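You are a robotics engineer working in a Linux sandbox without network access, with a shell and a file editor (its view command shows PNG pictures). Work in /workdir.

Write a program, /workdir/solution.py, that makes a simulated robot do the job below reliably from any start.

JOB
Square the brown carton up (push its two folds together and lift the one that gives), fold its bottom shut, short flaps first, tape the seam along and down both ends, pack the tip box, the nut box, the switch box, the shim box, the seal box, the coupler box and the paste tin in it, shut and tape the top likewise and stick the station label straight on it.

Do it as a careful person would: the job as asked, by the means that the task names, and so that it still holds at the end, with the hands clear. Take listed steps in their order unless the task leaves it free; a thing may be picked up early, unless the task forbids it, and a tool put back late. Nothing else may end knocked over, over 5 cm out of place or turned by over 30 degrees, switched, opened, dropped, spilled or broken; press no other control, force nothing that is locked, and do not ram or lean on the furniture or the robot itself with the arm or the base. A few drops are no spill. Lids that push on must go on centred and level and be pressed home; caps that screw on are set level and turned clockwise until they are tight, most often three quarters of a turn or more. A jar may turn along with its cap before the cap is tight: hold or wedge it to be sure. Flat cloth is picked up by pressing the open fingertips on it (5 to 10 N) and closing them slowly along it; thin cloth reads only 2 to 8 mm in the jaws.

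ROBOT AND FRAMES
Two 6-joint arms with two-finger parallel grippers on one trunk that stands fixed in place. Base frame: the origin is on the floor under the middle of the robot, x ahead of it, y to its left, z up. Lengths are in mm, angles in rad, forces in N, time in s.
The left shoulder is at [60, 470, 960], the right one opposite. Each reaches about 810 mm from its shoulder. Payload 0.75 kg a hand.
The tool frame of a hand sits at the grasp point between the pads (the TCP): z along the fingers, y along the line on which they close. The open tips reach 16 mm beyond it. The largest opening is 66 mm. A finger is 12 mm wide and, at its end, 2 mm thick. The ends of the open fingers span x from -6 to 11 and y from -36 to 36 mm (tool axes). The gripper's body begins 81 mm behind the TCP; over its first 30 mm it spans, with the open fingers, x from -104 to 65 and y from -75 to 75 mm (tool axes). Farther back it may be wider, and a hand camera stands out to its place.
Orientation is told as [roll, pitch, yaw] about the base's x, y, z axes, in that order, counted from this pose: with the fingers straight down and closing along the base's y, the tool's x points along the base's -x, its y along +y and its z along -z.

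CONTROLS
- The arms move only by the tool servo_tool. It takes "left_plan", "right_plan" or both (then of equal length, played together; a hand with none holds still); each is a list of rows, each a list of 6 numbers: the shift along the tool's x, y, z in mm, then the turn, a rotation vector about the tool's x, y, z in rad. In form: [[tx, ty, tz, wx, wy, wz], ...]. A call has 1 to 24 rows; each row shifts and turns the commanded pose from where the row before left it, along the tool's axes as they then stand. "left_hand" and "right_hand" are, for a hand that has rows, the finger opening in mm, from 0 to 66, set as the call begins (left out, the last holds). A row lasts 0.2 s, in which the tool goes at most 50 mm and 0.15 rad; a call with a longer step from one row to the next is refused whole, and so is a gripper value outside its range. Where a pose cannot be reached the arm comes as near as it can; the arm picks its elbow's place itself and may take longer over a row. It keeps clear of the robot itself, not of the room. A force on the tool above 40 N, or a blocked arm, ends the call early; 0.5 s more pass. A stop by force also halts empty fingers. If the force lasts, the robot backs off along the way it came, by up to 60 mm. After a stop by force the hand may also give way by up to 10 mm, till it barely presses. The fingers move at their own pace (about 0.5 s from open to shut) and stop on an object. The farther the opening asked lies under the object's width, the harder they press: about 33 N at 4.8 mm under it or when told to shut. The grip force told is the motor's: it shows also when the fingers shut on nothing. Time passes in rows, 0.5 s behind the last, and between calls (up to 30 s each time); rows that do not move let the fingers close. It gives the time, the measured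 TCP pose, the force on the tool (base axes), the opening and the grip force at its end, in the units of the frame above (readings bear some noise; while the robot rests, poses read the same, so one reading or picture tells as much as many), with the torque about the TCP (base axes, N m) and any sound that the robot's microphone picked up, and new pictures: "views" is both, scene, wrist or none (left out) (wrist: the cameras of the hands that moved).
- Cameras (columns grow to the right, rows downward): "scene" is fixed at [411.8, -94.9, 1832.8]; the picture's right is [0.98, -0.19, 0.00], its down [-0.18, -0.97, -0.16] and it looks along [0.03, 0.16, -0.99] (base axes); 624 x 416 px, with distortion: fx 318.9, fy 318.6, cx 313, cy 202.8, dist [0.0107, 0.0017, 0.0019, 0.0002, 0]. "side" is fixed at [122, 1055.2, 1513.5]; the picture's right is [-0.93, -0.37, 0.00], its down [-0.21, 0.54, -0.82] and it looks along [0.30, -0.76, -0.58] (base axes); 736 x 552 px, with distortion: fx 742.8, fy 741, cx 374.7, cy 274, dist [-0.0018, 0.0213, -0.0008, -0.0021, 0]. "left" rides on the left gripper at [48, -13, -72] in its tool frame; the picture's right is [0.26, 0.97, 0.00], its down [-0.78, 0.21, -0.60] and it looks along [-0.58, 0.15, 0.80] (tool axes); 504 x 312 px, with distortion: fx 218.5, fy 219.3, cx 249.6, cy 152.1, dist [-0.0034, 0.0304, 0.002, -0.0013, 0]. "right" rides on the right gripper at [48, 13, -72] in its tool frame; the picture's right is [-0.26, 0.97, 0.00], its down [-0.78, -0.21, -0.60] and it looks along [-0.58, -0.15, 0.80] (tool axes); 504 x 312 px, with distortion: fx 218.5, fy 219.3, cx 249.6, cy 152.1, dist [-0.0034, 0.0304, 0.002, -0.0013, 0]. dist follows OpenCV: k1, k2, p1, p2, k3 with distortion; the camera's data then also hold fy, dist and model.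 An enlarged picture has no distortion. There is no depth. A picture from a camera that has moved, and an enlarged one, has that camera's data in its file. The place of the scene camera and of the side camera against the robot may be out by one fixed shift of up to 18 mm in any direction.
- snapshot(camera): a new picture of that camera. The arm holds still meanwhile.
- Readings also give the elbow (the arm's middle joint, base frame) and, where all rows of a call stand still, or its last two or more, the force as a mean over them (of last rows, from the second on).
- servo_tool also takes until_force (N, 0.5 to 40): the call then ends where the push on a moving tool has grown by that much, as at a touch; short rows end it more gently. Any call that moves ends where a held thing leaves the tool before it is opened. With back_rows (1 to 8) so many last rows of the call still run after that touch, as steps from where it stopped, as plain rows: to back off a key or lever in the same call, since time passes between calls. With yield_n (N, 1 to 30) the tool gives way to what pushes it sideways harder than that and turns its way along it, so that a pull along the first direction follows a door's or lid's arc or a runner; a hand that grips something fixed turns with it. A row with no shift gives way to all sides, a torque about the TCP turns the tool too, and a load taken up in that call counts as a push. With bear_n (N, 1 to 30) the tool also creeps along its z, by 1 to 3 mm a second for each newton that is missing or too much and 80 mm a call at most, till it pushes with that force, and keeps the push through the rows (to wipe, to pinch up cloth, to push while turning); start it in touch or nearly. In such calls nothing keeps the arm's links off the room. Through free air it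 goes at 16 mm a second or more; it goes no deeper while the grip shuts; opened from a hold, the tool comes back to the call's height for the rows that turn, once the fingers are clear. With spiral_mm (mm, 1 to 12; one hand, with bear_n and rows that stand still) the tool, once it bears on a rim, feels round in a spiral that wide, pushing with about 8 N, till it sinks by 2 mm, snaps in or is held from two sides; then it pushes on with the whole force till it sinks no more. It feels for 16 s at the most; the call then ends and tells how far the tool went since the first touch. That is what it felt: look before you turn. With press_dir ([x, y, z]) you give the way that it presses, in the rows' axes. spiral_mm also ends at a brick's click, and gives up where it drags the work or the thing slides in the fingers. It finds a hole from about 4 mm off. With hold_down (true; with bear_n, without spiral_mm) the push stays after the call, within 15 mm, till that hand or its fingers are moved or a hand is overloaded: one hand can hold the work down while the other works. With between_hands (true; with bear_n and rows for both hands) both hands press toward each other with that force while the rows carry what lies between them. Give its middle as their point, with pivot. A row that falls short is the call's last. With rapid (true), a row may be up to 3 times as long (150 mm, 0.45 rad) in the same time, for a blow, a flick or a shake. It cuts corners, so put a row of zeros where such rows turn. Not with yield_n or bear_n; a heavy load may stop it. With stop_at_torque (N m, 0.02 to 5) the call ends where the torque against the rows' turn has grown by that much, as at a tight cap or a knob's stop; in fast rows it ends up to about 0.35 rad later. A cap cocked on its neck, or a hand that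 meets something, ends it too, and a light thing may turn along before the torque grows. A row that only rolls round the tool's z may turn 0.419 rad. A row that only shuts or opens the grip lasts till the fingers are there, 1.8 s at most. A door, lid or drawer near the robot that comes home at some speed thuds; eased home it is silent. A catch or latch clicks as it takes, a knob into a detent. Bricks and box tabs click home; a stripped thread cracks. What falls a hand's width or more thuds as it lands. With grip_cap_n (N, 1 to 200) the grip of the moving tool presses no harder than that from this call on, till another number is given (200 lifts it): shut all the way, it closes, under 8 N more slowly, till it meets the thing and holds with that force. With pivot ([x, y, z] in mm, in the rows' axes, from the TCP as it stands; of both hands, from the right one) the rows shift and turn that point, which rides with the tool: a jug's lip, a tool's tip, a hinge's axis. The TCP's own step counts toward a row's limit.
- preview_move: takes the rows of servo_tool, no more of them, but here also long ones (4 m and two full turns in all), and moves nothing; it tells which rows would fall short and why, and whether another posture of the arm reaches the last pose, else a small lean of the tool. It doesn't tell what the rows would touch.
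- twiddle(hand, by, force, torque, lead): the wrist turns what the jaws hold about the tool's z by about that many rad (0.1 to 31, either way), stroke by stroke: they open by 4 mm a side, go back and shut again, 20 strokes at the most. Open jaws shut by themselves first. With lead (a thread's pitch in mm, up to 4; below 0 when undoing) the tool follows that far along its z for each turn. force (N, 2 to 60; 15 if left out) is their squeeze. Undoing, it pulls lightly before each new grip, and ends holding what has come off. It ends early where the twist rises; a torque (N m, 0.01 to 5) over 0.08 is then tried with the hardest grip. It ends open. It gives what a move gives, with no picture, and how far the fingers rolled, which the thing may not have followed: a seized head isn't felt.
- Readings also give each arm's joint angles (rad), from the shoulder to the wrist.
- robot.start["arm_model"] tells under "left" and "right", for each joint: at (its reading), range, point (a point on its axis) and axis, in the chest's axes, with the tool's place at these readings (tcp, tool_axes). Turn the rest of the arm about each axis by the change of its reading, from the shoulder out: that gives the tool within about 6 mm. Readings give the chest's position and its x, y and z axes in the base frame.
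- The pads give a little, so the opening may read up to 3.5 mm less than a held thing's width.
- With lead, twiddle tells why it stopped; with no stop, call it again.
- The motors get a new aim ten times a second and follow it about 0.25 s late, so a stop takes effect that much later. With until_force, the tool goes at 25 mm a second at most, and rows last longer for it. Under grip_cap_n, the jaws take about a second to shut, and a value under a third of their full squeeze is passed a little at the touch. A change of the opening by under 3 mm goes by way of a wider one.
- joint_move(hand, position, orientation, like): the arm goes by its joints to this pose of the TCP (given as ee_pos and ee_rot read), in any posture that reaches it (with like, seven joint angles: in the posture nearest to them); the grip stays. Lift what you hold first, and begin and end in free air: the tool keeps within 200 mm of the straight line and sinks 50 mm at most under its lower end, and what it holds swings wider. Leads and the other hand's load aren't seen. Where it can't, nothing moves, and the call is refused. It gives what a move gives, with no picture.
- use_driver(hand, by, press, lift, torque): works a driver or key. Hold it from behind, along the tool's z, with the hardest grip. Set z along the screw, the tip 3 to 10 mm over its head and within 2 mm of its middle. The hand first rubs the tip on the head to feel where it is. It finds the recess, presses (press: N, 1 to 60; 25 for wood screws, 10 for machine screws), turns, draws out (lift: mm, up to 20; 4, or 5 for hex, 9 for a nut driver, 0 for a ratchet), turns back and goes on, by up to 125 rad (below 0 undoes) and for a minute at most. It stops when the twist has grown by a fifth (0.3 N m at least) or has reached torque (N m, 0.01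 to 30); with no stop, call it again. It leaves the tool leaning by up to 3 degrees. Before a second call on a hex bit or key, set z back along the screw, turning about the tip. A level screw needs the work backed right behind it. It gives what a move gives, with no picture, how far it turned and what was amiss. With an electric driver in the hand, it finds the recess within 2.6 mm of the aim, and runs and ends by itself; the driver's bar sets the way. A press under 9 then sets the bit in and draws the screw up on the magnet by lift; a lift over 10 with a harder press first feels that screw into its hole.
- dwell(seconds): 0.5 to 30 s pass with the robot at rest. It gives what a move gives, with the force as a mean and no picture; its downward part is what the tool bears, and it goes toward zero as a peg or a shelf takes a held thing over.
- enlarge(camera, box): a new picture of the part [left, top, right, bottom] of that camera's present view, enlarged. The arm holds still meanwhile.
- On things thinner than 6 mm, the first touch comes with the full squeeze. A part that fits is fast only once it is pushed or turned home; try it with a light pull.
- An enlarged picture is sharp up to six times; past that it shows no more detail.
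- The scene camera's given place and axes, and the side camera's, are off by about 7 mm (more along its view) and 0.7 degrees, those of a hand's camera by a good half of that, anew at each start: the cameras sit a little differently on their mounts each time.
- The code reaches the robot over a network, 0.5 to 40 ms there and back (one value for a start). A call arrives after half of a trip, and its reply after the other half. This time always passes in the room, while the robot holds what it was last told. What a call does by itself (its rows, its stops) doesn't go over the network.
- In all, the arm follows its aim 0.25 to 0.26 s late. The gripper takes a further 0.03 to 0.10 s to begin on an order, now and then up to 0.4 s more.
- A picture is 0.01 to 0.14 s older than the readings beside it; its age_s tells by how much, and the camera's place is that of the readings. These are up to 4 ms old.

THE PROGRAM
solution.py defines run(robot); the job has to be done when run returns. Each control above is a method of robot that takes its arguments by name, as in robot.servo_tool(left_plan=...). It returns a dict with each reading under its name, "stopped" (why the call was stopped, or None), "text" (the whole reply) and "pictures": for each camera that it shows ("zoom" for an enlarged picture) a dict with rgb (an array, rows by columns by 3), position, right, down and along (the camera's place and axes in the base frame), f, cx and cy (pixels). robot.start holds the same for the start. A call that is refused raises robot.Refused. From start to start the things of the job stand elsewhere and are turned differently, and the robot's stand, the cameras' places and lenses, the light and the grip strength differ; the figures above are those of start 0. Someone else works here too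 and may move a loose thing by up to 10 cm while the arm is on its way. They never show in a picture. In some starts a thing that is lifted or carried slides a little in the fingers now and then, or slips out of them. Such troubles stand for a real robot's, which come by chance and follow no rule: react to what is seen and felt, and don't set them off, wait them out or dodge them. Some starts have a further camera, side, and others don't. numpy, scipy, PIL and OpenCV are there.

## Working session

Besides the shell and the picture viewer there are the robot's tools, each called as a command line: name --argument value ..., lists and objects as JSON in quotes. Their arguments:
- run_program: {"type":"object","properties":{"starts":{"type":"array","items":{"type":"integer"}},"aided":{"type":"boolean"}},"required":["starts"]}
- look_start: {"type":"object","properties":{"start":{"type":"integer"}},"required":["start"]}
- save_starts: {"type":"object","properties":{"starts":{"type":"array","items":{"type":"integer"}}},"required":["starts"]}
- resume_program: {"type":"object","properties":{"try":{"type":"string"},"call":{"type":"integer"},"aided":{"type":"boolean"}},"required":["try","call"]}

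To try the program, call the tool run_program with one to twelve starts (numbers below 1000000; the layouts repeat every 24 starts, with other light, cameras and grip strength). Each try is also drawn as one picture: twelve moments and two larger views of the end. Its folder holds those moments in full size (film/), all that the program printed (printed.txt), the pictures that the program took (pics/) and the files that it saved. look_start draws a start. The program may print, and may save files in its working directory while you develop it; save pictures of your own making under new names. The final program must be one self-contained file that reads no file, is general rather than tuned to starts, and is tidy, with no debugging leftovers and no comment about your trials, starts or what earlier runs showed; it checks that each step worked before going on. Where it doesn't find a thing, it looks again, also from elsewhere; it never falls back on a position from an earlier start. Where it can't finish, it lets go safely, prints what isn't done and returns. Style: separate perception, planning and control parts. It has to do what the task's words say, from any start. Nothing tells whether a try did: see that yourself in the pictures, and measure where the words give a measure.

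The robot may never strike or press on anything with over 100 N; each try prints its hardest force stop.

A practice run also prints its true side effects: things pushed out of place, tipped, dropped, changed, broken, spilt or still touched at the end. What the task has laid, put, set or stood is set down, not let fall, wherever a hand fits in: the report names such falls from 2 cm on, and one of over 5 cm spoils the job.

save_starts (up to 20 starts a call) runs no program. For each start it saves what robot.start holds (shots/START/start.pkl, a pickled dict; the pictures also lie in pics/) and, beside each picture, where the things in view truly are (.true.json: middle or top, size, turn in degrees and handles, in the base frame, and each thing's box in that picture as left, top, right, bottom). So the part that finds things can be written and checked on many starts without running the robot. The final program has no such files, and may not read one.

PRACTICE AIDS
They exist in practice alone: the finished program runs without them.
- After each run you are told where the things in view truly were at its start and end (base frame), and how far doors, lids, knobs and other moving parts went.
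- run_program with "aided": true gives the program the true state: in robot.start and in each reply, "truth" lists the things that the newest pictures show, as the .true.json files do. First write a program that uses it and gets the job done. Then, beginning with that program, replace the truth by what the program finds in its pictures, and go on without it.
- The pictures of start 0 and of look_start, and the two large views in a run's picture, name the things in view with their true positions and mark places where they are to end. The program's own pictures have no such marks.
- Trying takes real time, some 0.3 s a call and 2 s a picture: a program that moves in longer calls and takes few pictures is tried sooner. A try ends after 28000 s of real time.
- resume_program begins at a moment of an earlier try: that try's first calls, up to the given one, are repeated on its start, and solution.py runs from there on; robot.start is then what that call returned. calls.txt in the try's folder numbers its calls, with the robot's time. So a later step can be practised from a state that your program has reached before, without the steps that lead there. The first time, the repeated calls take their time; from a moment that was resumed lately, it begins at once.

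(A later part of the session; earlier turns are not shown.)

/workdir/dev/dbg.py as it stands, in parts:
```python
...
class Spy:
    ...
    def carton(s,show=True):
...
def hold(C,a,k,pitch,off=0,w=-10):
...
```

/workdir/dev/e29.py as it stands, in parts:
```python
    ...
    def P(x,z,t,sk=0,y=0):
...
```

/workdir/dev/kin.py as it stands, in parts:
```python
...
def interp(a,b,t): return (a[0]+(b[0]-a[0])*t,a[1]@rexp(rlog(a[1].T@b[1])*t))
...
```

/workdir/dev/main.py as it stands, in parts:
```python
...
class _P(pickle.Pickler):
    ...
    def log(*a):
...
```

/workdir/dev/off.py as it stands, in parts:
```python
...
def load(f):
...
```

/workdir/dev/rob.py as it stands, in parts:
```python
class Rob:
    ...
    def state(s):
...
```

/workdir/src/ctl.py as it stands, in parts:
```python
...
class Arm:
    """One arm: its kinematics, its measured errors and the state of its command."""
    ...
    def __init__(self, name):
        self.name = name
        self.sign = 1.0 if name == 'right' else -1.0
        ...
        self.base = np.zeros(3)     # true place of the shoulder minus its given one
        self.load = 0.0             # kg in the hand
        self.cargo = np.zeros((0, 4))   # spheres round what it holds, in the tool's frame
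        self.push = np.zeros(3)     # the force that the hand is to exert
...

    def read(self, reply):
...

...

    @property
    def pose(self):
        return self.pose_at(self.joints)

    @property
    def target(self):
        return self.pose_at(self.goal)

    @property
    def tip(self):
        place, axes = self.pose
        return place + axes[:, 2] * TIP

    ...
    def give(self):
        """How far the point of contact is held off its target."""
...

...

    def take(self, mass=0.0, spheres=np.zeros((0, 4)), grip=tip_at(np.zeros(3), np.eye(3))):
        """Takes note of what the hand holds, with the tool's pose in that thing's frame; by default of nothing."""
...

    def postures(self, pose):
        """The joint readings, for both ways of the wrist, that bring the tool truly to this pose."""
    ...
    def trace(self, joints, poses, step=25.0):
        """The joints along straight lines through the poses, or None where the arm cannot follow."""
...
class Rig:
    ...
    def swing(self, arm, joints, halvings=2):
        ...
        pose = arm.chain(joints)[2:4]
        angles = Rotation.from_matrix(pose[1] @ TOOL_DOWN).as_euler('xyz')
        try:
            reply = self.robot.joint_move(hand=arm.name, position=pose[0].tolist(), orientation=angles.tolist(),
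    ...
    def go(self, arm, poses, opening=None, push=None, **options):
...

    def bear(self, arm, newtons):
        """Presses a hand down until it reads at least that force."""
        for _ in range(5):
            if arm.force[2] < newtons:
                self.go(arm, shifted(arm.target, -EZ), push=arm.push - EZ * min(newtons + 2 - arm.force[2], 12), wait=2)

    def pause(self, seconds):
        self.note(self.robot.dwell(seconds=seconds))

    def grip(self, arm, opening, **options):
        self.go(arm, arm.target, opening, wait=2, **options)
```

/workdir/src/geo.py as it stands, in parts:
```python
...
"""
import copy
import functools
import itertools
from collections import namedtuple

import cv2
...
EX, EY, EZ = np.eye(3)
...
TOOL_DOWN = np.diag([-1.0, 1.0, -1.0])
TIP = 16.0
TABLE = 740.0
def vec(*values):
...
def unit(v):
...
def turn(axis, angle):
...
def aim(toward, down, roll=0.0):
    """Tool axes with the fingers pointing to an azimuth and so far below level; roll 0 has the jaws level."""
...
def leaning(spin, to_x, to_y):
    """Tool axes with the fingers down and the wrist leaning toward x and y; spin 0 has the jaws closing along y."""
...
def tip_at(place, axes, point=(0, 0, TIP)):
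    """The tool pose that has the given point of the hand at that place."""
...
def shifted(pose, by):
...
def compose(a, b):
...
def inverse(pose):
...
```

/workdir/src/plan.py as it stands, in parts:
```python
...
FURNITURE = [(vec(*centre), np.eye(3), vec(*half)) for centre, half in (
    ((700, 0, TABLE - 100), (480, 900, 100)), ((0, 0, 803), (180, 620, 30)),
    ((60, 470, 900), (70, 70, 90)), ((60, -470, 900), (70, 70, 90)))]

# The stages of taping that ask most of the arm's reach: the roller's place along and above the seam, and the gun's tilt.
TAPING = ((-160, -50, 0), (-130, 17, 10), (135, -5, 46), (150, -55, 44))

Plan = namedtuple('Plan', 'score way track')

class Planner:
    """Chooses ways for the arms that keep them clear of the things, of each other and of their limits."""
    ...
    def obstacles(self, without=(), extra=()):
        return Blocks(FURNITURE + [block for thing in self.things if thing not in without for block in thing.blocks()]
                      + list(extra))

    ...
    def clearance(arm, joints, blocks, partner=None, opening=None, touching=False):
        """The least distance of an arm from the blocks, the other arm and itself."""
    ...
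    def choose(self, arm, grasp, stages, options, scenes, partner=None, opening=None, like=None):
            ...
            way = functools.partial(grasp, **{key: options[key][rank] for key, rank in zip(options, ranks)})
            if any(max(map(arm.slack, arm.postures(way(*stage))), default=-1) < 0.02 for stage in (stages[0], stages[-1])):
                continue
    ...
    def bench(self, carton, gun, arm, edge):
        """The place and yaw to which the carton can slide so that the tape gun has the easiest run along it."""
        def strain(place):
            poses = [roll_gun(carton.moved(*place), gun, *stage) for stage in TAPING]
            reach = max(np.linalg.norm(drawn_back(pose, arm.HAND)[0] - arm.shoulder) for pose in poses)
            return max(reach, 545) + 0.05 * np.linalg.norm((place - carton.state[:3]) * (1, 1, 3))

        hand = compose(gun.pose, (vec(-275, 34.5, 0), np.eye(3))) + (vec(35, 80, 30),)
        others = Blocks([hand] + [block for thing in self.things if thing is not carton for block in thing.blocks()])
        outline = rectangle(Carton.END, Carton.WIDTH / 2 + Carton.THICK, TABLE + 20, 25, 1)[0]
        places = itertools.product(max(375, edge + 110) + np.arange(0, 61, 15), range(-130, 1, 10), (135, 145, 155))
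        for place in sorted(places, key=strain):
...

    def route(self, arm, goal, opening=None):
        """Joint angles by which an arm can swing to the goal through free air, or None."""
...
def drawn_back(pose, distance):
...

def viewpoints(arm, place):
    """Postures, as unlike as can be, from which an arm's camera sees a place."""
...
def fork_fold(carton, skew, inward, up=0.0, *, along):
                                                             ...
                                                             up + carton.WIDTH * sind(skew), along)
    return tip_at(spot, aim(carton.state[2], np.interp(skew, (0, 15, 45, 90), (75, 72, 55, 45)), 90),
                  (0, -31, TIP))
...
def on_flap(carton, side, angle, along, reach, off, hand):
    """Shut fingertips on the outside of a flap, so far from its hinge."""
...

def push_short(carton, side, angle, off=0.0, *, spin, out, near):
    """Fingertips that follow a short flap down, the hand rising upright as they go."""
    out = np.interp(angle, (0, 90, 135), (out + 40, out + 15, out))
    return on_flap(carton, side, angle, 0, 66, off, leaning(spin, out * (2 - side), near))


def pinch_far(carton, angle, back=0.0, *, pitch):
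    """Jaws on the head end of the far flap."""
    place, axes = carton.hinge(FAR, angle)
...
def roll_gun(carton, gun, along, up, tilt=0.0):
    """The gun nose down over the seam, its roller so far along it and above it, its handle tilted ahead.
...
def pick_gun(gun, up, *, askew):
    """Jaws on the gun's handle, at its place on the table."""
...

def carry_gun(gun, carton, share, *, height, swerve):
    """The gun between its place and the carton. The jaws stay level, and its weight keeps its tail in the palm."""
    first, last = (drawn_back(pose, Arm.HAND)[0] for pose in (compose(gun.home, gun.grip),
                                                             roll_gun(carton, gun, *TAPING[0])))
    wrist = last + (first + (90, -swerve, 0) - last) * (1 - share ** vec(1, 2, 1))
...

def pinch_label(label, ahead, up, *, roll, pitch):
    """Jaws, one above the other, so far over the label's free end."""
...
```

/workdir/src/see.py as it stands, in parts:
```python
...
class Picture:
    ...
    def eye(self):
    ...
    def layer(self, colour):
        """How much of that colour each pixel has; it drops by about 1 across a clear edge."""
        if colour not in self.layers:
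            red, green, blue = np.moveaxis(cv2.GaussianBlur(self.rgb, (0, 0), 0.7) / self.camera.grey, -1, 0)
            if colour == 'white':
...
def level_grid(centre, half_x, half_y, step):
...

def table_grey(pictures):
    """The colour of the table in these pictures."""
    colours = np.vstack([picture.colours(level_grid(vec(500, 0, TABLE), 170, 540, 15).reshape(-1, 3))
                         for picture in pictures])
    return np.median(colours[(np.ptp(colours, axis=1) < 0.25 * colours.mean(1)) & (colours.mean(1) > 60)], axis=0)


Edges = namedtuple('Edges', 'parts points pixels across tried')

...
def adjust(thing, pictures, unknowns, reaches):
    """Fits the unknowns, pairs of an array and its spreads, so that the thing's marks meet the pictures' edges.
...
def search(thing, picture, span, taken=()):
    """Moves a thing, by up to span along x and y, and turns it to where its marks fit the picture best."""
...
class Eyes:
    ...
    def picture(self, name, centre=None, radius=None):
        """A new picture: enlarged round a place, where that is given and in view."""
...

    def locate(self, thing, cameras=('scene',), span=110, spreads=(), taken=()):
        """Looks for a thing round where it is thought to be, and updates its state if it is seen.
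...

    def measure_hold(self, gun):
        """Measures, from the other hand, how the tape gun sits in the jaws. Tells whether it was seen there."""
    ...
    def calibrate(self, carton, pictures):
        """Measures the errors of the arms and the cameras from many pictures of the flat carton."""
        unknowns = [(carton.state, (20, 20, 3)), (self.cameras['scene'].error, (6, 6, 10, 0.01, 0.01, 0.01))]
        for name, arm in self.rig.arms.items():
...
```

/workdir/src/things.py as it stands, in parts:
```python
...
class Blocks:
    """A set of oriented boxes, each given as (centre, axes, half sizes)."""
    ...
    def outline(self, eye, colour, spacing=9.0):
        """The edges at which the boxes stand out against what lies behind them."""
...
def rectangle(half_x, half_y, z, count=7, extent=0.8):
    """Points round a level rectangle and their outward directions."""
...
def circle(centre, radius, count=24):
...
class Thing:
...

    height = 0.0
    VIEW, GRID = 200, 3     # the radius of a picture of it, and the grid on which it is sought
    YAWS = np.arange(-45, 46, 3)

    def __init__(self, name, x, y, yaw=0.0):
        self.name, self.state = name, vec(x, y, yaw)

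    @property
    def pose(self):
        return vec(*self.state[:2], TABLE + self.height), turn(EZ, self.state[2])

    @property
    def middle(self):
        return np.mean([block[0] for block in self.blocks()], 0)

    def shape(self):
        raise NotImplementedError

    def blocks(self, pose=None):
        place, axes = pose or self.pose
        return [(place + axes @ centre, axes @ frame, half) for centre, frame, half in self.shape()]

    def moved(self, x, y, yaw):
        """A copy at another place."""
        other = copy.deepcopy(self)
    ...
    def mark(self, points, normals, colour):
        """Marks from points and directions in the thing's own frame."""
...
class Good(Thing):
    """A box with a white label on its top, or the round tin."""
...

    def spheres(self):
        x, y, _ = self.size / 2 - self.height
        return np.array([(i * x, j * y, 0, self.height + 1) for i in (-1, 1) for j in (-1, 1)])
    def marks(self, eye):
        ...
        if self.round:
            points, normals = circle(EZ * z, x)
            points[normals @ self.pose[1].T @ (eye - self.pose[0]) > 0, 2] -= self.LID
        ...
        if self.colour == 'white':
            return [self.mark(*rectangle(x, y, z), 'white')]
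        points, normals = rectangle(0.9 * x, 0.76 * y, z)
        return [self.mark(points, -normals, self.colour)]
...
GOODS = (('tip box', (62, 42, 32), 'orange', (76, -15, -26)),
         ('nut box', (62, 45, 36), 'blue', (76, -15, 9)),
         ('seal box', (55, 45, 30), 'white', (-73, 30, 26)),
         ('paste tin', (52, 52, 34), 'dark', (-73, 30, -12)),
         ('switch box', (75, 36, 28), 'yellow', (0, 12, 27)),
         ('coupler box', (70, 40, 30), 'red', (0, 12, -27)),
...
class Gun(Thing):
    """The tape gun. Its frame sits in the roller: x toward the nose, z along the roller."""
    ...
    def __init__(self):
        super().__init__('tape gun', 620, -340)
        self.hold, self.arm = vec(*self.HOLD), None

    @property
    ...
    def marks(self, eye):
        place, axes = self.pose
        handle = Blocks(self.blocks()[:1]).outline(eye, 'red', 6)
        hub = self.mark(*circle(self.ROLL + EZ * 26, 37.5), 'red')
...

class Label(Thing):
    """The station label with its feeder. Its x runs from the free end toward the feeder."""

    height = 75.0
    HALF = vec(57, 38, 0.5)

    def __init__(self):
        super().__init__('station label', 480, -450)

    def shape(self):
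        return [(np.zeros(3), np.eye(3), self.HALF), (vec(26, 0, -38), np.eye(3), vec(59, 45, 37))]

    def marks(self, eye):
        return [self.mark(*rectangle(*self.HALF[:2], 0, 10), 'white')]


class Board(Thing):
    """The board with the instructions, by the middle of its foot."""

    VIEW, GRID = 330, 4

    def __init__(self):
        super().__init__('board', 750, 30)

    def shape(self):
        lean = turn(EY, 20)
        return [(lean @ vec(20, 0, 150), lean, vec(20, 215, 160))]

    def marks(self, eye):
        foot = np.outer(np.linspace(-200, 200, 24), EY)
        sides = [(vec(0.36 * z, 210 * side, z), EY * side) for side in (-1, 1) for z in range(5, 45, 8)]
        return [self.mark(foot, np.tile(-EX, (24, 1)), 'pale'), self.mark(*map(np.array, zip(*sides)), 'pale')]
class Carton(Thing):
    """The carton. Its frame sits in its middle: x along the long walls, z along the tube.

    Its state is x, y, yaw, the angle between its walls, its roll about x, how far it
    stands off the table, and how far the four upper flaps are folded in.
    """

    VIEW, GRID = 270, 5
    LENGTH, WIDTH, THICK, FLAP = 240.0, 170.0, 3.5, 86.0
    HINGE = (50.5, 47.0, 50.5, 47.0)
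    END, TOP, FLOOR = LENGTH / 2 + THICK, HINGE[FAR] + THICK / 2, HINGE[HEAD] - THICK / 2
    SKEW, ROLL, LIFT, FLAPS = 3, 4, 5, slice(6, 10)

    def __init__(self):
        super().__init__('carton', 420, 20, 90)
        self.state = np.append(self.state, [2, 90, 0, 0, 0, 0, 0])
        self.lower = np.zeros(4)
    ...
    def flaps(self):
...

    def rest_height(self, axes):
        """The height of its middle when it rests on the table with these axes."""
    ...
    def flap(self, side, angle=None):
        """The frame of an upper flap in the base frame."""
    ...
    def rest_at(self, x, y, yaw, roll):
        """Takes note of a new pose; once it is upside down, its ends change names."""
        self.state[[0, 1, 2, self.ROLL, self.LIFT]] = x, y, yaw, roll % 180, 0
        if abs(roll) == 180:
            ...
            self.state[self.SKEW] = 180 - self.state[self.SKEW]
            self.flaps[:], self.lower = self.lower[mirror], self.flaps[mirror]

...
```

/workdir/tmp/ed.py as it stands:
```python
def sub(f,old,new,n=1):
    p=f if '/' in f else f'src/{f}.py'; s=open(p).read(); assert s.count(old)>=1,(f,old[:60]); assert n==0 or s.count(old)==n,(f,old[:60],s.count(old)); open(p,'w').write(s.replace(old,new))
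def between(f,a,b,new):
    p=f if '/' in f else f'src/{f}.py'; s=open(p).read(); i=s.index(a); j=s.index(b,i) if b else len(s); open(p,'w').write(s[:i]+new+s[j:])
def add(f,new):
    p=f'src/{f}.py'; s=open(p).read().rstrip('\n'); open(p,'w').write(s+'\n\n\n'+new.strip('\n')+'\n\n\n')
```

resume_program --try "050_start5" --call 213 --aided true

```text
start 5: the program ran to its end; ended at 359 s after 21 calls; force stops 0; side effects: spares back bottom is still touched; spares front bottom is still touched; spares gun is still touched; picture: runs/055_start5/film.png
truly, at the start (base frame, mm): brown carton middle [354.0, 113.0, 742.0], turned -69.0 degrees; tip box middle [288.0, 299.0, 756.0], turned -112.0 degrees; brown carton inside top [312.0, 97.0, 828.0], turned -69.0 degrees; nut box middle [286.0, 424.0, 758.0], turned -112.0 degrees; switch box middle [375.0, 306.0, 754.0], turned -68.0 degrees; shim box middle [398.0, 400.0, 751.0], turned -88.0 degrees; seal box middle [469.0, 326.0, 755.0], turned -81.0 degrees; coupler box middle [493.0, 426.0, 755.0], turned -119.0 degrees; paste tin middle [551.0, 311.0, 757.0], turned -91.0 degrees; station label middle [328.0, -451.0, 815.0], turned -120.0 degrees; brown carton back bottom flap middle [327.0, -79.0, 752.0], turned to 0.0 degrees (shut 90.0, open 0.0); brown carton front bottom flap middle [266.0, 79.0, 742.0], turned to 0.0 degrees (shut 90.0, open 0.0); brown carton left bottom flap middle [257.0, 113.0, 749.0], turned to 0.0 degrees (shut 90.0, open 0.0); brown carton back wall middle [414.0, -46.0, 752.0], turned to 178.0 degrees (shut 90.0, open 0.0); brown carton left wall middle [341.0, 146.0, 749.0], turned to 2.0 degrees (shut 90.0, open 0.0); brown carton back top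 flap middle [502.0, -12.0, 752.0], turned to 0.0 degrees (shut 90.0, open 0.0)
truly, at the end (base frame, mm): brown carton middle [349.0, -132.0, 876.0], turned -21.0 degrees; tip box middle [288.0, 299.0, 756.0], turned -112.0 degrees; brown carton inside top [380.0, -51.0, 921.0], turned -21.0 degrees; nut box middle [286.0, 424.0, 758.0], turned -112.0 degrees; switch box middle [375.0, 306.0, 754.0], turned -68.0 degrees; shim box middle [398.0, 400.0, 751.0], turned -88.0 degrees; seal box middle [469.0, 326.0, 755.0], turned -81.0 degrees; coupler box middle [493.0, 426.0, 755.0], turned -119.0 degrees; paste tin middle [551.0, 311.0, 757.0], turned -91.0 degrees; station label middle [328.0, -451.0, 815.0], turned -120.0 degrees; brown carton left bottom flap middle [309.0, -25.0, 923.0], turned to 90.0 degrees (shut 90.0, open 0.0); red tape gun middle [566.0, -125.0, 1019.0], turned -5.0 degrees; brown carton front bottom flap middle [364.0, -92.0, 927.0], turned to 90.3 degrees (shut 90.0, open 0.0); brown carton left wall middle [269.0, -8.0, 876.0], turned to 87.8 degrees (shut 90.0, open 0.0); brown carton back bottom flap middle [401.0, -12.0, 927.0], turned to 90.3 degrees (shut 90.0, open 0.0); brown carton back wall middle [417.0, 28.0, 876.0], turned to 92.2 degrees (shut 90.0, open 0.0)
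truly, parts that move: brown carton back bottom flap turns from 90 (shut) to 0 (open) degrees: 0 at the start, 0 to 90.3 on the way, 90.3 at the end; brown carton front bottom flap turns from 90 (shut) to 0 (open) degrees: 0 at the start, 0 to 90.3 on the way, 90.3 at the end; brown carton left bottom flap turns from 90 (shut) to 0 (open) degrees: 0 at the start, 0 to 90 on the way, 90 at the end; brown carton back wall turns from 90 (shut) to 0 (open) degrees: 178 at the start, 92.2 to 178 on the way, 92.2 at the end; brown carton left wall turns from 90 (shut) to 0 (open) degrees: 2 at the start, 2 to 87.8 on the way, 87.8 at the end; brown carton back top flap turns from 90 (shut) to 0 (open) degrees: 0 at the start, 0 to 0 on the way, 0 at the end
OK t=359 real=50
```

```bash
cd /workdir && ./tl 055_start5; grep " W " runs/055_start5/dev.txt | awk '{printf "%s ",$4}';  grep -o "hold \[.*Fw" runs/055_start5/dev.txt | tr -s ' \n' ' '; ./vv 3 'runs/055_start5/v*.jpg'
```

```text
216 -132 1 -47 t0 s-1.4 F2.4 g(0 2 -1)  | 217 -134 0 -49 t1 s-0.6 F3.0 g(-1 4 -2)  | 218 -132 -4 -56 t2 s-0.8 F3.5 g(-5 8 -8)  | 219 -133 -3 -53 t4 s-1.2 F2.8 g(-8 8 -4)  | 220 -131 -1 -53 t3 s-1.4 F4.0 g(-3 3 -4)  | 221 -132 1 -54 t2 s-2.2 F4.6 g(0 0 -4)  | 222 -131 4 -54 t1 s-1.5 F5.4 g(5 -4 -3)  | 223 -131 6 -54 t0 s-2.4 F6.1 g(10 -8 -4)  | 224 -132 8 -55 t-1 s-2.1 F6.7 g(15 -11 -5)  | 225 -131 8 -58 t-2 s-0.3 F7.5 g(18 -15 -5)  | 226 -132 8 -59 t-1 s-2.2 F7.6 g(22 -14 -5)  | 231 -144 3 -52 t-0 s-0.5 F0.4 g(0 -1 -2)  | 
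21.9 22.0 22.8 22.8 23.0 23.0 23.0 23.2 23.9 26.2 21.9 hold [-176.4 31.2 -4.5] 32.2 Fw hold [-177. 30.2 -4.7] 32.3 Fw hold [-177.9 30.2 -4.4] 32.3 Fw hold [-177.4 29.9 -4.6] 32.2 Fw hold [-176.7 31.4 -3.8] 32.1 Fw hold [-176.8 29.8 -4.4] 32.1 Fw hold [-177.5 29.8 -4.6] 32.1 Fw hold [-176.9 30.4 -4.4] 32.1 Fw hold [-177.2 30.6 -4.4] 32.5 Fw hold [-177.7 29.1 -4.3] 31.9 Fw hold [-178.1 29.3 -5. ] 32.6 Fw hold [-179.7 31.1 -3.6] 32.2 Fw 
```

View /workdir/tmp/a.png

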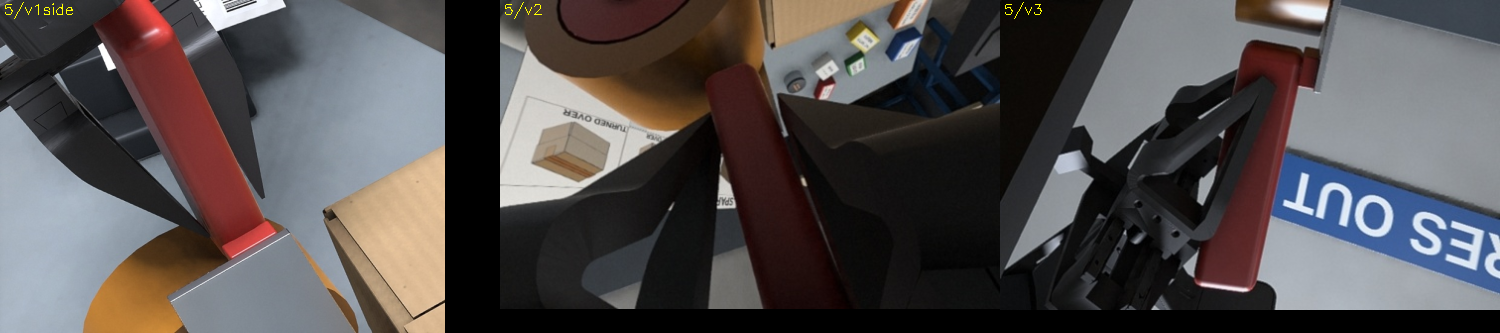

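```bash
cd /workdir
python3 - <<'EOF'
exec(open('tmp/ed.py').read())
between('plan',"def roll_gun(","def pick_gun",'''def roll_gun(carton, gun, along, up, tilt, twist=0.0):
    """The gun nose down over the seam, its roller so far along it and above it, its handle tilted ahead.

    It is canted a little, so that pressing seats its tail in the palm. The hand is tilted
    further by the twist that the handle takes in the jaws when the roller is pressed sideways.
    """
    axes = turn(EY, tilt) @ np.column_stack([-EZ, -EX, EY]) @ turn(EY, 1)
    grip = tip_at(gun.hold[:3], turn(EZ, twist) @ gun.grip[1])
    return compose(compose(carton.pose, (vec(along, 0, Carton.TOP + up), axes)), grip)


''')
EOF
cat > tmp/t.py <<'EOF'
exec(open('dev/off.py').read())
import pickle
L=pickle.load(open('tmp/layouts.pkl','rb'))
TAPING=((-160,-48,9),(-135,-5,9,-9),(-135,20,12),(10,12,0),(115,12,22),(135,-5,49,9))
for n in range(13):
    lay=L[n]; R=Arm('right'); R.opening=22; P=Planner([R]); c=Carton(); g=Gun(); b=Board(); lb=Label(); gs=[Good(*e) for e in GOODS]
    for t in (g,b,lb,*gs): t.state[:3]=lay[t.name][:3]
    c.state[:5]=max(400,lay['edge']+100),35,92,90,0; c.flaps[:]=90; P.things=[c,g,lb,b,*gs]
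    pl=P.bench(c,g,R,lay['edge']); c.state[:3]=pl; g.hold[:]=-176,34.5,-2,34.6
    ps=[roll_gun(c,g,*s) for s in TAPING+((70,12,15),(115,12,15),(115,12,30),(137,12,35))]
    print(' ',n,lay['edge'],pl[0].round(),pl[1:],[round(np.linalg.norm(drawn_back(p,R.HAND)[0]-R.shoulder)) for p in ps])
EOF
python3 tmp/t.py
```

```text
  0 330.0 440.0 (-70, 145) [547, 572, 568, 545, 543, 559, 535, 540, 547, 558]
  1 228.0 375 (-80, 145) [494, 522, 521, 503, 524, 555, 506, 517, 531, 547]
  2 230.0 375 (-50, 155) [534, 560, 554, 527, 513, 521, 508, 512, 514, 523]
  3 330.0 440.0 (-60, 145) [551, 576, 572, 550, 551, 568, 542, 548, 555, 566]
  4 332.0 442.0 (-50, 145) [557, 581, 578, 557, 559, 578, 549, 556, 564, 575]
  5 230.0 375 (-50, 155) [534, 560, 554, 527, 513, 521, 508, 512, 514, 523]
  6 230.0 375 (-60, 155) [530, 556, 549, 521, 505, 511, 501, 505, 506, 515]
  7 230.0 405 (-80, 145) [516, 543, 540, 520, 528, 552, 515, 523, 534, 547]
  8 230.0 405 (-80, 145) [516, 543, 540, 520, 528, 552, 515, 523, 534, 547]
  9 230.0 375 (-60, 155) [530, 556, 549, 521, 505, 511, 501, 505, 506, 515]
  10 230.0 405 (-80, 145) [516, 543, 540, 520, 528, 552, 515, 523, 534, 547]
  11 330.0 440.0 (-70, 145) [547, 572, 568, 545, 543, 559, 535, 540, 547, 558]
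  12 232 375 (-70, 155) [525, 552, 545, 516, 498, 502, 495, 498, 498, 507]
```

```bash
cd /workdir && cp -r src tmp/src_050 && python3 - <<'EOF'
exec(open('tmp/ed.py').read())
sub('geo','import copy\n','import contextlib\nimport copy\n')
sub('geo','import itertools\n','import itertools\nimport warnings\n')
# ---- ctl
sub('ctl',"        self.load = 0.0             # kg in the hand\n","        self.held = None            # the thing in its jaws\n        self.steady = False         # whether it has to stay where it is, to hold something down\n")
between('ctl',"    @property\n    def busy","    @property\n    def lost",'''    @property
    def load(self):
        return self.held.MASS if self.held else 0.0

    @property
    def busy(self):
        return bool(self.held or self.steady)

''')
between('ctl',"    def take(","    def postures",'''    def take(self, thing):
        """Takes note of what the hand holds, or of None."""
        if self.held:
            self.held.arm = None
        self.held, self.contact, self.cargo = thing, EZ * TIP, np.zeros((0, 4))
        if thing:
            thing.arm, self.cargo, (self.contact, axes) = self, thing.spheres(), inverse(thing.grip)
            self.cargo[:, :3] = self.contact + self.cargo[:, :3] @ axes.T

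''')
sub('ctl',"        angles = Rotation.from_matrix(pose[1] @ TOOL_DOWN).as_euler('xyz')\n","        with warnings.catch_warnings(action='ignore'):\n            angles = Rotation.from_matrix(pose[1] @ TOOL_DOWN).as_euler('xyz')\n")
between('ctl',"    def bear(","    def pause",'''    def bear(self, arm, newtons):
        """Presses a hand down until it reads at least that force."""
        for _ in range(5):
            if arm.force[2] < newtons:
                more = min(newtons + 2 - arm.force[2], 12)
                self.go(arm, shifted(arm.target, -EZ), push=arm.push - EZ * more, wait=2)

    def lower(self, arm, way, heights):
        """Goes down a way, height by height, until the hand or its load rests. Gives the height at which it does."""
        free = arm.give[2]
        for height in heights:
            self.go(arm, way(height), speed=35)
            if arm.give[2] > free + 3:
                break
        return height + arm.give[2] - free

''')
# ---- things
between('things',"    height = 0.0\n    VIEW","    @property\n    def middle",'''    height = 0.0
    MASS = 0.0
    VIEW, GRID = 200, 3     # the radius of a picture of it, and the grid on which it is sought
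    YAWS = np.arange(-45, 46, 3)
    REACHES = (5, 4, 3)     # how far (pixels) its edges are sought, round by round

    def __init__(self, name, x, y, yaw=0.0):
        self.name, self.state = name, vec(x, y, yaw)
        self.arm = None     # the arm that holds it, with the tool at the pose grip in the thing's frame

    @property
    def home(self):
        return vec(*self.state[:2], TABLE + self.height), turn(EZ, self.state[2])

    @property
    def pose(self):
        return compose(self.arm.pose, inverse(self.grip)) if self.arm else self.home

    @property
    def spreads(self):
        """How far each part of its state may be off once it is roughly found."""
        return vec(6, 6, 4)

''')
sub('things',"points, normals = circle(EZ * z, x)","points, normals = circle(EZ * z, x, 36)")
sub('things',"rectangle(x, y, z), 'white')","rectangle(x, y, z, 9), 'white')")
sub('things',"rectangle(0.9 * x, 0.76 * y, z)","rectangle(0.9 * x, 0.76 * y, z, 9)")
sub('things',"        self.hold, self.arm = vec(*self.HOLD), None\n","        self.hold = vec(*self.HOLD)\n")
between('things',"    @property\n    def home(self):\n        return super()","    def spheres(self):\n        return np.array([(0, 0, -14",'''    def shape(self):
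        handle = vec(-232, 34.5, 0), np.eye(3)
        return [(*handle, vec(64, 11, 11)), (*handle, vec(64, 6.99, 15)),
                (vec(-30, 12, 0), turn(EZ, -20), vec(44, 14, 26)),
                *((self.ROLL, turn(EZ, angle), vec(51, 21, 26)) for angle in (0, 45, 90, 135))]

''')
sub('things',"Blocks(self.blocks()[:1]).outline(eye, 'red', 6)","Blocks(self.blocks()[:2]).outline(eye, 'red', 6)")
between('things',"class Label(Thing)","class Board",'''class Label(Thing):
    """The station label. Its x runs from the end that is pinched to the other."""

    HALF = vec(57, 38, 0.5)
    PINCH = vec(-43, 0, 0)

    def __init__(self, x, y, yaw, height):
        super().__init__('station label', x, y, yaw)
        self.height, self.grip = height, None

    def shape(self):
        return [(np.zeros(3), np.eye(3), self.HALF)]

    def spheres(self):
        return np.array([(x, y, -(x + 20) / 7, 20) for x in (5, 42) for y in (-22, 22)])

    def marks(self, eye):
        return [self.mark(*rectangle(*self.HALF[:2], 0, 10), 'white')]


class Feeder(Label):
    """The label on its feeder, with one end standing out."""

    def __init__(self):
        super().__init__(480, -450, 0, 75.0)

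    def shape(self):
        return super().shape() + [(vec(26, 0, -38), np.eye(3), vec(59, 45, 37))]


''')
sub('things','''its roll about x, how far it
    stands off the table, and how far the four upper flaps are folded in.''','''its roll about x,
    and how far the four upper flaps are folded in.''')
sub('things',"    VIEW, GRID = 270, 5\n","    VIEW, GRID, REACHES = 270, 5, (20, 12, 6, 4, 3)\n")
sub('things',"SKEW, ROLL, LIFT, FLAPS = 3, 4, 5, slice(6, 10)","SKEW, ROLL, FLAPS = 3, 4, slice(5, 9)")
sub('things',"[2, 90, 0, 0, 0, 0, 0]","[2, 90, 0, 0, 0, 0]")
between('things',"    @property\n    def pose(self):\n        axes = turn(EZ, self.state[2]) @ turn(EX","    def rest_height",'''    @property
    def home(self):
        axes = turn(EZ, self.state[2]) @ turn(EX, self.state[self.ROLL])
        return vec(*self.state[:2], self.rest_height(axes)), axes

    @property
    def spreads(self):
        flaps = np.select([self.flaps == 90, self.flaps > 10], [0, 10], 3)
        return vec(*super().spreads, *vec(4, 0, *flaps) * (self.state[self.SKEW] > 2))

''')
sub('things',"self.state[[0, 1, 2, self.ROLL, self.LIFT]] = x, y, yaw, roll % 180, 0","self.state[[0, 1, 2, self.ROLL]] = x, y, yaw, roll % 180")
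sub('things',"self.lower[mirror], self.flaps[mirror]","self.lower[mirror], self.flaps[mirror]")
# ---- see
between('see',"def table_grey","Edges = named",'''def table_grey(pictures):
    """The colour of the table in these pictures."""
    spots = level_grid(vec(500, 0, TABLE), 170, 540, 15).reshape(-1, 3)
    colours = np.vstack([vec(150, 150, 150), *(picture.colours(spots) for picture in pictures)])
    return np.median(colours[(np.ptp(colours, axis=1) < 0.25 * colours.mean(1)) & (colours.mean(1) > 60)], axis=0)


''')
sub('see',"        if colour not in self.layers:\n","        if self.camera.grey is None:\n            self.camera.grey = table_grey([self])\n        if colour not in self.layers:\n")
between('see',"    def locate(","    def measure_hold",'''    def locate(self, thing, cameras=('scene',), span=110, taken=()):
        """Looks for a thing round where it is thought to be, and updates its state if it is seen."""
        before = thing.state.copy()
        pictures = [self.picture(name, thing.middle, thing.VIEW + span - 110) for name in cameras]
        search(thing, pictures[0], span, taken)
        if np.linalg.norm(thing.state[:2] - before[:2]) > 50:
            pictures[0] = self.picture(cameras[0], thing.middle, thing.VIEW)
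        share, count = adjust(thing, pictures, [(thing.state, thing.spreads)], thing.REACHES)
        if share > 0.6 and count >= 15:
            return True
        thing.state[:] = before
        return False

''')
between('see',"        unknowns = [(carton.state, (20",None,'''        errors = [(self.cameras['scene'].error, (6, 6, 10, 0.01, 0.01, 0.01))]
        for name, arm in self.rig.arms.items():
            camera = self.cameras[name]
            camera.grey = table_grey([picture for picture in pictures if picture.camera is camera])
            errors += [(arm.zero, np.radians([1.5, 0.8, 0.8, 3, 1.5, 3])), (arm.base, (3, 3, 3)),
                       (camera.error, (3, 3, 7, 0.007, 0.007, 0.007))]
        if adjust(carton, pictures, [(carton.state, (20, 20, 3)), *errors], (40, 30, 20, 12, 6, 3, 3))[0] > 0.7:
            return True
        for values, _ in errors:
            values[:] = 0
        return False


''')
# ---- plan
between('plan',"# The stages of taping","Plan = named",'''# Stages of taping: the roller's place along and above the seam, the gun's tilt, and its twist in the jaws.
WALL = Carton.END + Gun.ROLLER
GUN_READY, TAIL_FOOT, TAIL_TOP = (-160, -44, 7), (-WALL, -44, 7, -9), (-WALL, -3, 15, -9)
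HEAD_TOP, HEAD_FOOT = (WALL, -3, 50, 9), (WALL, -46, 50, 9)

''')
sub('plan','''        return Blocks(FURNITURE + [block for thing in self.things if thing not in without for block in thing.blocks()]
                      + list(extra))''','''        things = [thing for thing in self.things if not thing.arm and thing not in without]
        return Blocks([*FURNITURE, *extra, *(block for thing in things for block in thing.blocks())])''')
sub('plan',"            if any(max(map(arm.slack, arm.postures(way(*stage))), default=-1) < 0.02 for stage in (stages[0], stages[-1])):","            if any(max(map(arm.slack, arm.postures(way(*stages[end]))), default=-1) < 0.02 for end in (0, -1)):")
between('plan',"        def strain(place)","        hand = compose",'''        def strain(place):
            slide = np.linalg.norm((place - carton.state[:3]) * (1, 1, 3))
            return max(taping_reach(carton.moved(*place), gun, arm), 535) + 0.05 * slide

''')
sub('plan',"(135, 145, 155))","range(135, 156, 5))")
sub('plan',"    def route(self",'''    def retreat(self, arm):
        """A pose by which a hand comes away from what it is near to, or None if it is in free air or has no way."""
        blocks, partner = self.obstacles(), self.partner(arm)
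        room, back = self.clearance(arm, arm.joints, blocks, partner), -arm.target[1][:, 2]
        for way in (back, unit(back + EZ), EZ) if room < 25 else ():
            pose = shifted(arm.target, way * 60)
            track = arm.trace(arm.goal, [pose])
            if track is not None and all(self.clearance(arm, q, blocks, partner) > min(room - 3, 5) for q in track):
                return pose
        return None

    def route(self''')
sub('plan',"def viewpoints(",'''def taping_reach(carton, gun, arm):
    """How far the wrist has to go from the shoulder to tape a carton that stands so."""
    wrists = [drawn_back(roll_gun(carton, gun, *stage), arm.HAND)[0] for stage in (TAIL_FOOT, TAIL_TOP, HEAD_TOP)]
    return np.linalg.norm(wrists - arm.shoulder, axis=1).max()


def viewpoints(''')
sub('plan',"np.interp(skew, (0, 15, 45, 90), (75, 72, 55, 45))","np.interp(skew, (0, 15, 45, 95, 135), (75, 72, 60, 60, 45))")
between('plan',"def push_short","def pinch_far",'''def push_short(carton, side, angle, off=0.0, *, spin, out, near):
    """Fingertips that follow a short flap down. They near its hinge, so that the hand stays clear of the long flaps."""
    out = np.interp(angle, (0, 90, 135), (out + 30, out + 12, out))
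    reach = np.interp(angle, (50, 110), (62, 27))
    return on_flap(carton, side, angle, 0, reach, off, leaning(spin, out * (2 - side), near))


''')
sub('plan',"*TAPING[0]","*GUN_READY")
between('plan',"def pick_gun","def carry_gun",'''def pick_gun(gun, up, *, askew, ahead=0):
    """Jaws on the gun's handle, at its place on the table or a little ahead of it."""
    spot = gun.hold[:3] + vec(ahead + max(0, up - 35) / 2, 0, up)
    return compose(gun.home, tip_at(spot, aim(askew, max(gun.hold[3], gun.HOLD[3]), 180)))


''')
between('plan',"def pinch_label",None,'''def label_place(carton, side, spin):
    """A label that lies along the seam of the shut carton, in the middle of one long flap."""
    place, axes = carton.pose
    spot = place + axes @ vec(0, side * (Carton.WIDTH / 4 + 1), Carton.TOP)
    return Label(*spot[:2], carton.state[2] + spin, spot[2] - TABLE)


def pinch_label(label, ahead, up, *, askew, roll, pitch=35):
    """Jaws, one above the other, on the label's end, which they bend up."""
    spot = Label.PINCH + vec(ahead, 0, up)
    return compose(label.home, tip_at(spot, turn(EY, pitch) @ aim(askew, 0, roll)))


def lay_label(carton, ahead, up, *, side, spin, **grip):
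    """The same, over the label's place on the carton."""
    return pinch_label(label_place(carton, side, spin), ahead, up, **grip)


def dab_label(label, along, up, *, spin, lean):
    """Open fingertips across the stuck label."""
    return compose(label.home, tip_at((along, 0, up), leaning(spin, lean, 0)))


''')
EOF
python3 --version; grep -n "python\|version" runs/050_start7/printed.txt | head -3; ./dl 050_start7 170 176 150 | head -12;  grep -n "STEP 5" -A14 runs/050_start7/dev.txt | grep " mv" | sed 's/  */ /g; s/\. / /g' | cut -c1-150
```

```text
Python 3.13.15
[171 255s] mv r [360 -157 992] give [1 0 0] F [-6 -4 2] g0 C [403 -80 144 91 0 0 69 88 2 89]
[172 257s] mv l [354 3 947] give [6 3 1] F [3 4 6] g3 r [391 -119 982] give [4 -1 6] F [-7 -7 5] g0 C [413 -71 147 92 0 0 70 88 35 89]
[173 259s] mv l [353 2 948] give [5 2 1] F [0 4 5] g3 r [401 -99 936] give [1 1 3] F [-3 -3 7] g0 C [412 -72 147 92 0 -1 69 90 90 90]
[174 261s] mv l [361 15 973] give [3 1 1] F [1 -8 0] g3 C [410 -74 148 92 0 0 40 90 90 90]
[175 262s] mv l [361 16 972] give [3 2 -1] F [2 -5 -4] g30 C [410 -74 148 92 0 -1 40 90 90 90]
[176 264s] mv l [322 40 972] give [1 0 0] F [3 -7 -4] g30 C [410 -74 148 92 0 -1 40 90 90 90]
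[176 264s] plan left 0.99 ('straddle', {'pitch': 38}, ([1.1, 0.3, 1.7, 2.3, 0.5, -2])) 0.0s slack 0.72 q4@0/5 step 0.10 room (15, 1, 'sph13@[306 -53 9
85-[152 224s] mv l [281 10 907.] give [ 0 2 -2.] F [ 2 -5 -5.] g30 C [405 -78 145 92 -0 -1 nan 80 nan 80.]
87-[155 228s] mv r [ 533 -169 909.] give [ 1 -1 1.] F [-9 -4 -0.] g66 C [406 -78 145 92 -0 -1 -1 80 nan 80.]
89-[162 237s] mv l [381 45 987.] give [ 1 -1 0.] F [-4 5 1.] g30 r [413 -67 953.] give [1 1 1.] F [-5 -7 -1.] g66 C [405 -78 145 92 -0 -0 -1 80 0 80.]
90-[163 239s] mv r [412 -66 920.] give [1 1 3.] F [1 0 4.] g63 C [405 -77 145 91 0 -1 -1 91 0 90.]
91-[164 240s] mv l [382 45 987.] give [ 2 -1 0.] F [-3 5 2.] g3 C [405 -78 145 92 -0 -0 1 92 0 90.]
92-[165 244s] mv l [360 14 974.] give [2 1 2.] F [-1 7 3.] g3 C [405 -78 145 92 -0 -1 40 93 0 91.]
93-[166 246s] mv r [ 386 -104 1044.] give [0 1 1.] F [ 2 2 -4.] g40 C [403 -80 145 91 -0 -0 40 85 0 88.]
94-[167 249s] mv l [348 -2 950.] give [-0 -1 3.] F [-0 4 7.] g3 C [403 -80 145 91 -0 -0 68 88 0 89.]
96-[168 250s] mv r [ 385 -104 1046.] give [-0 1 3.] F [ 2 2 -2.] g0 C [403 -80 145 91 -0 -0 68 88 0 89.]
97-[171 255s] mv r [ 360 -157 992.] give [1 0 0.] F [-6 -4 2.] g0 C [403 -80 144 91 0 -0 69 88 2 89.]
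```

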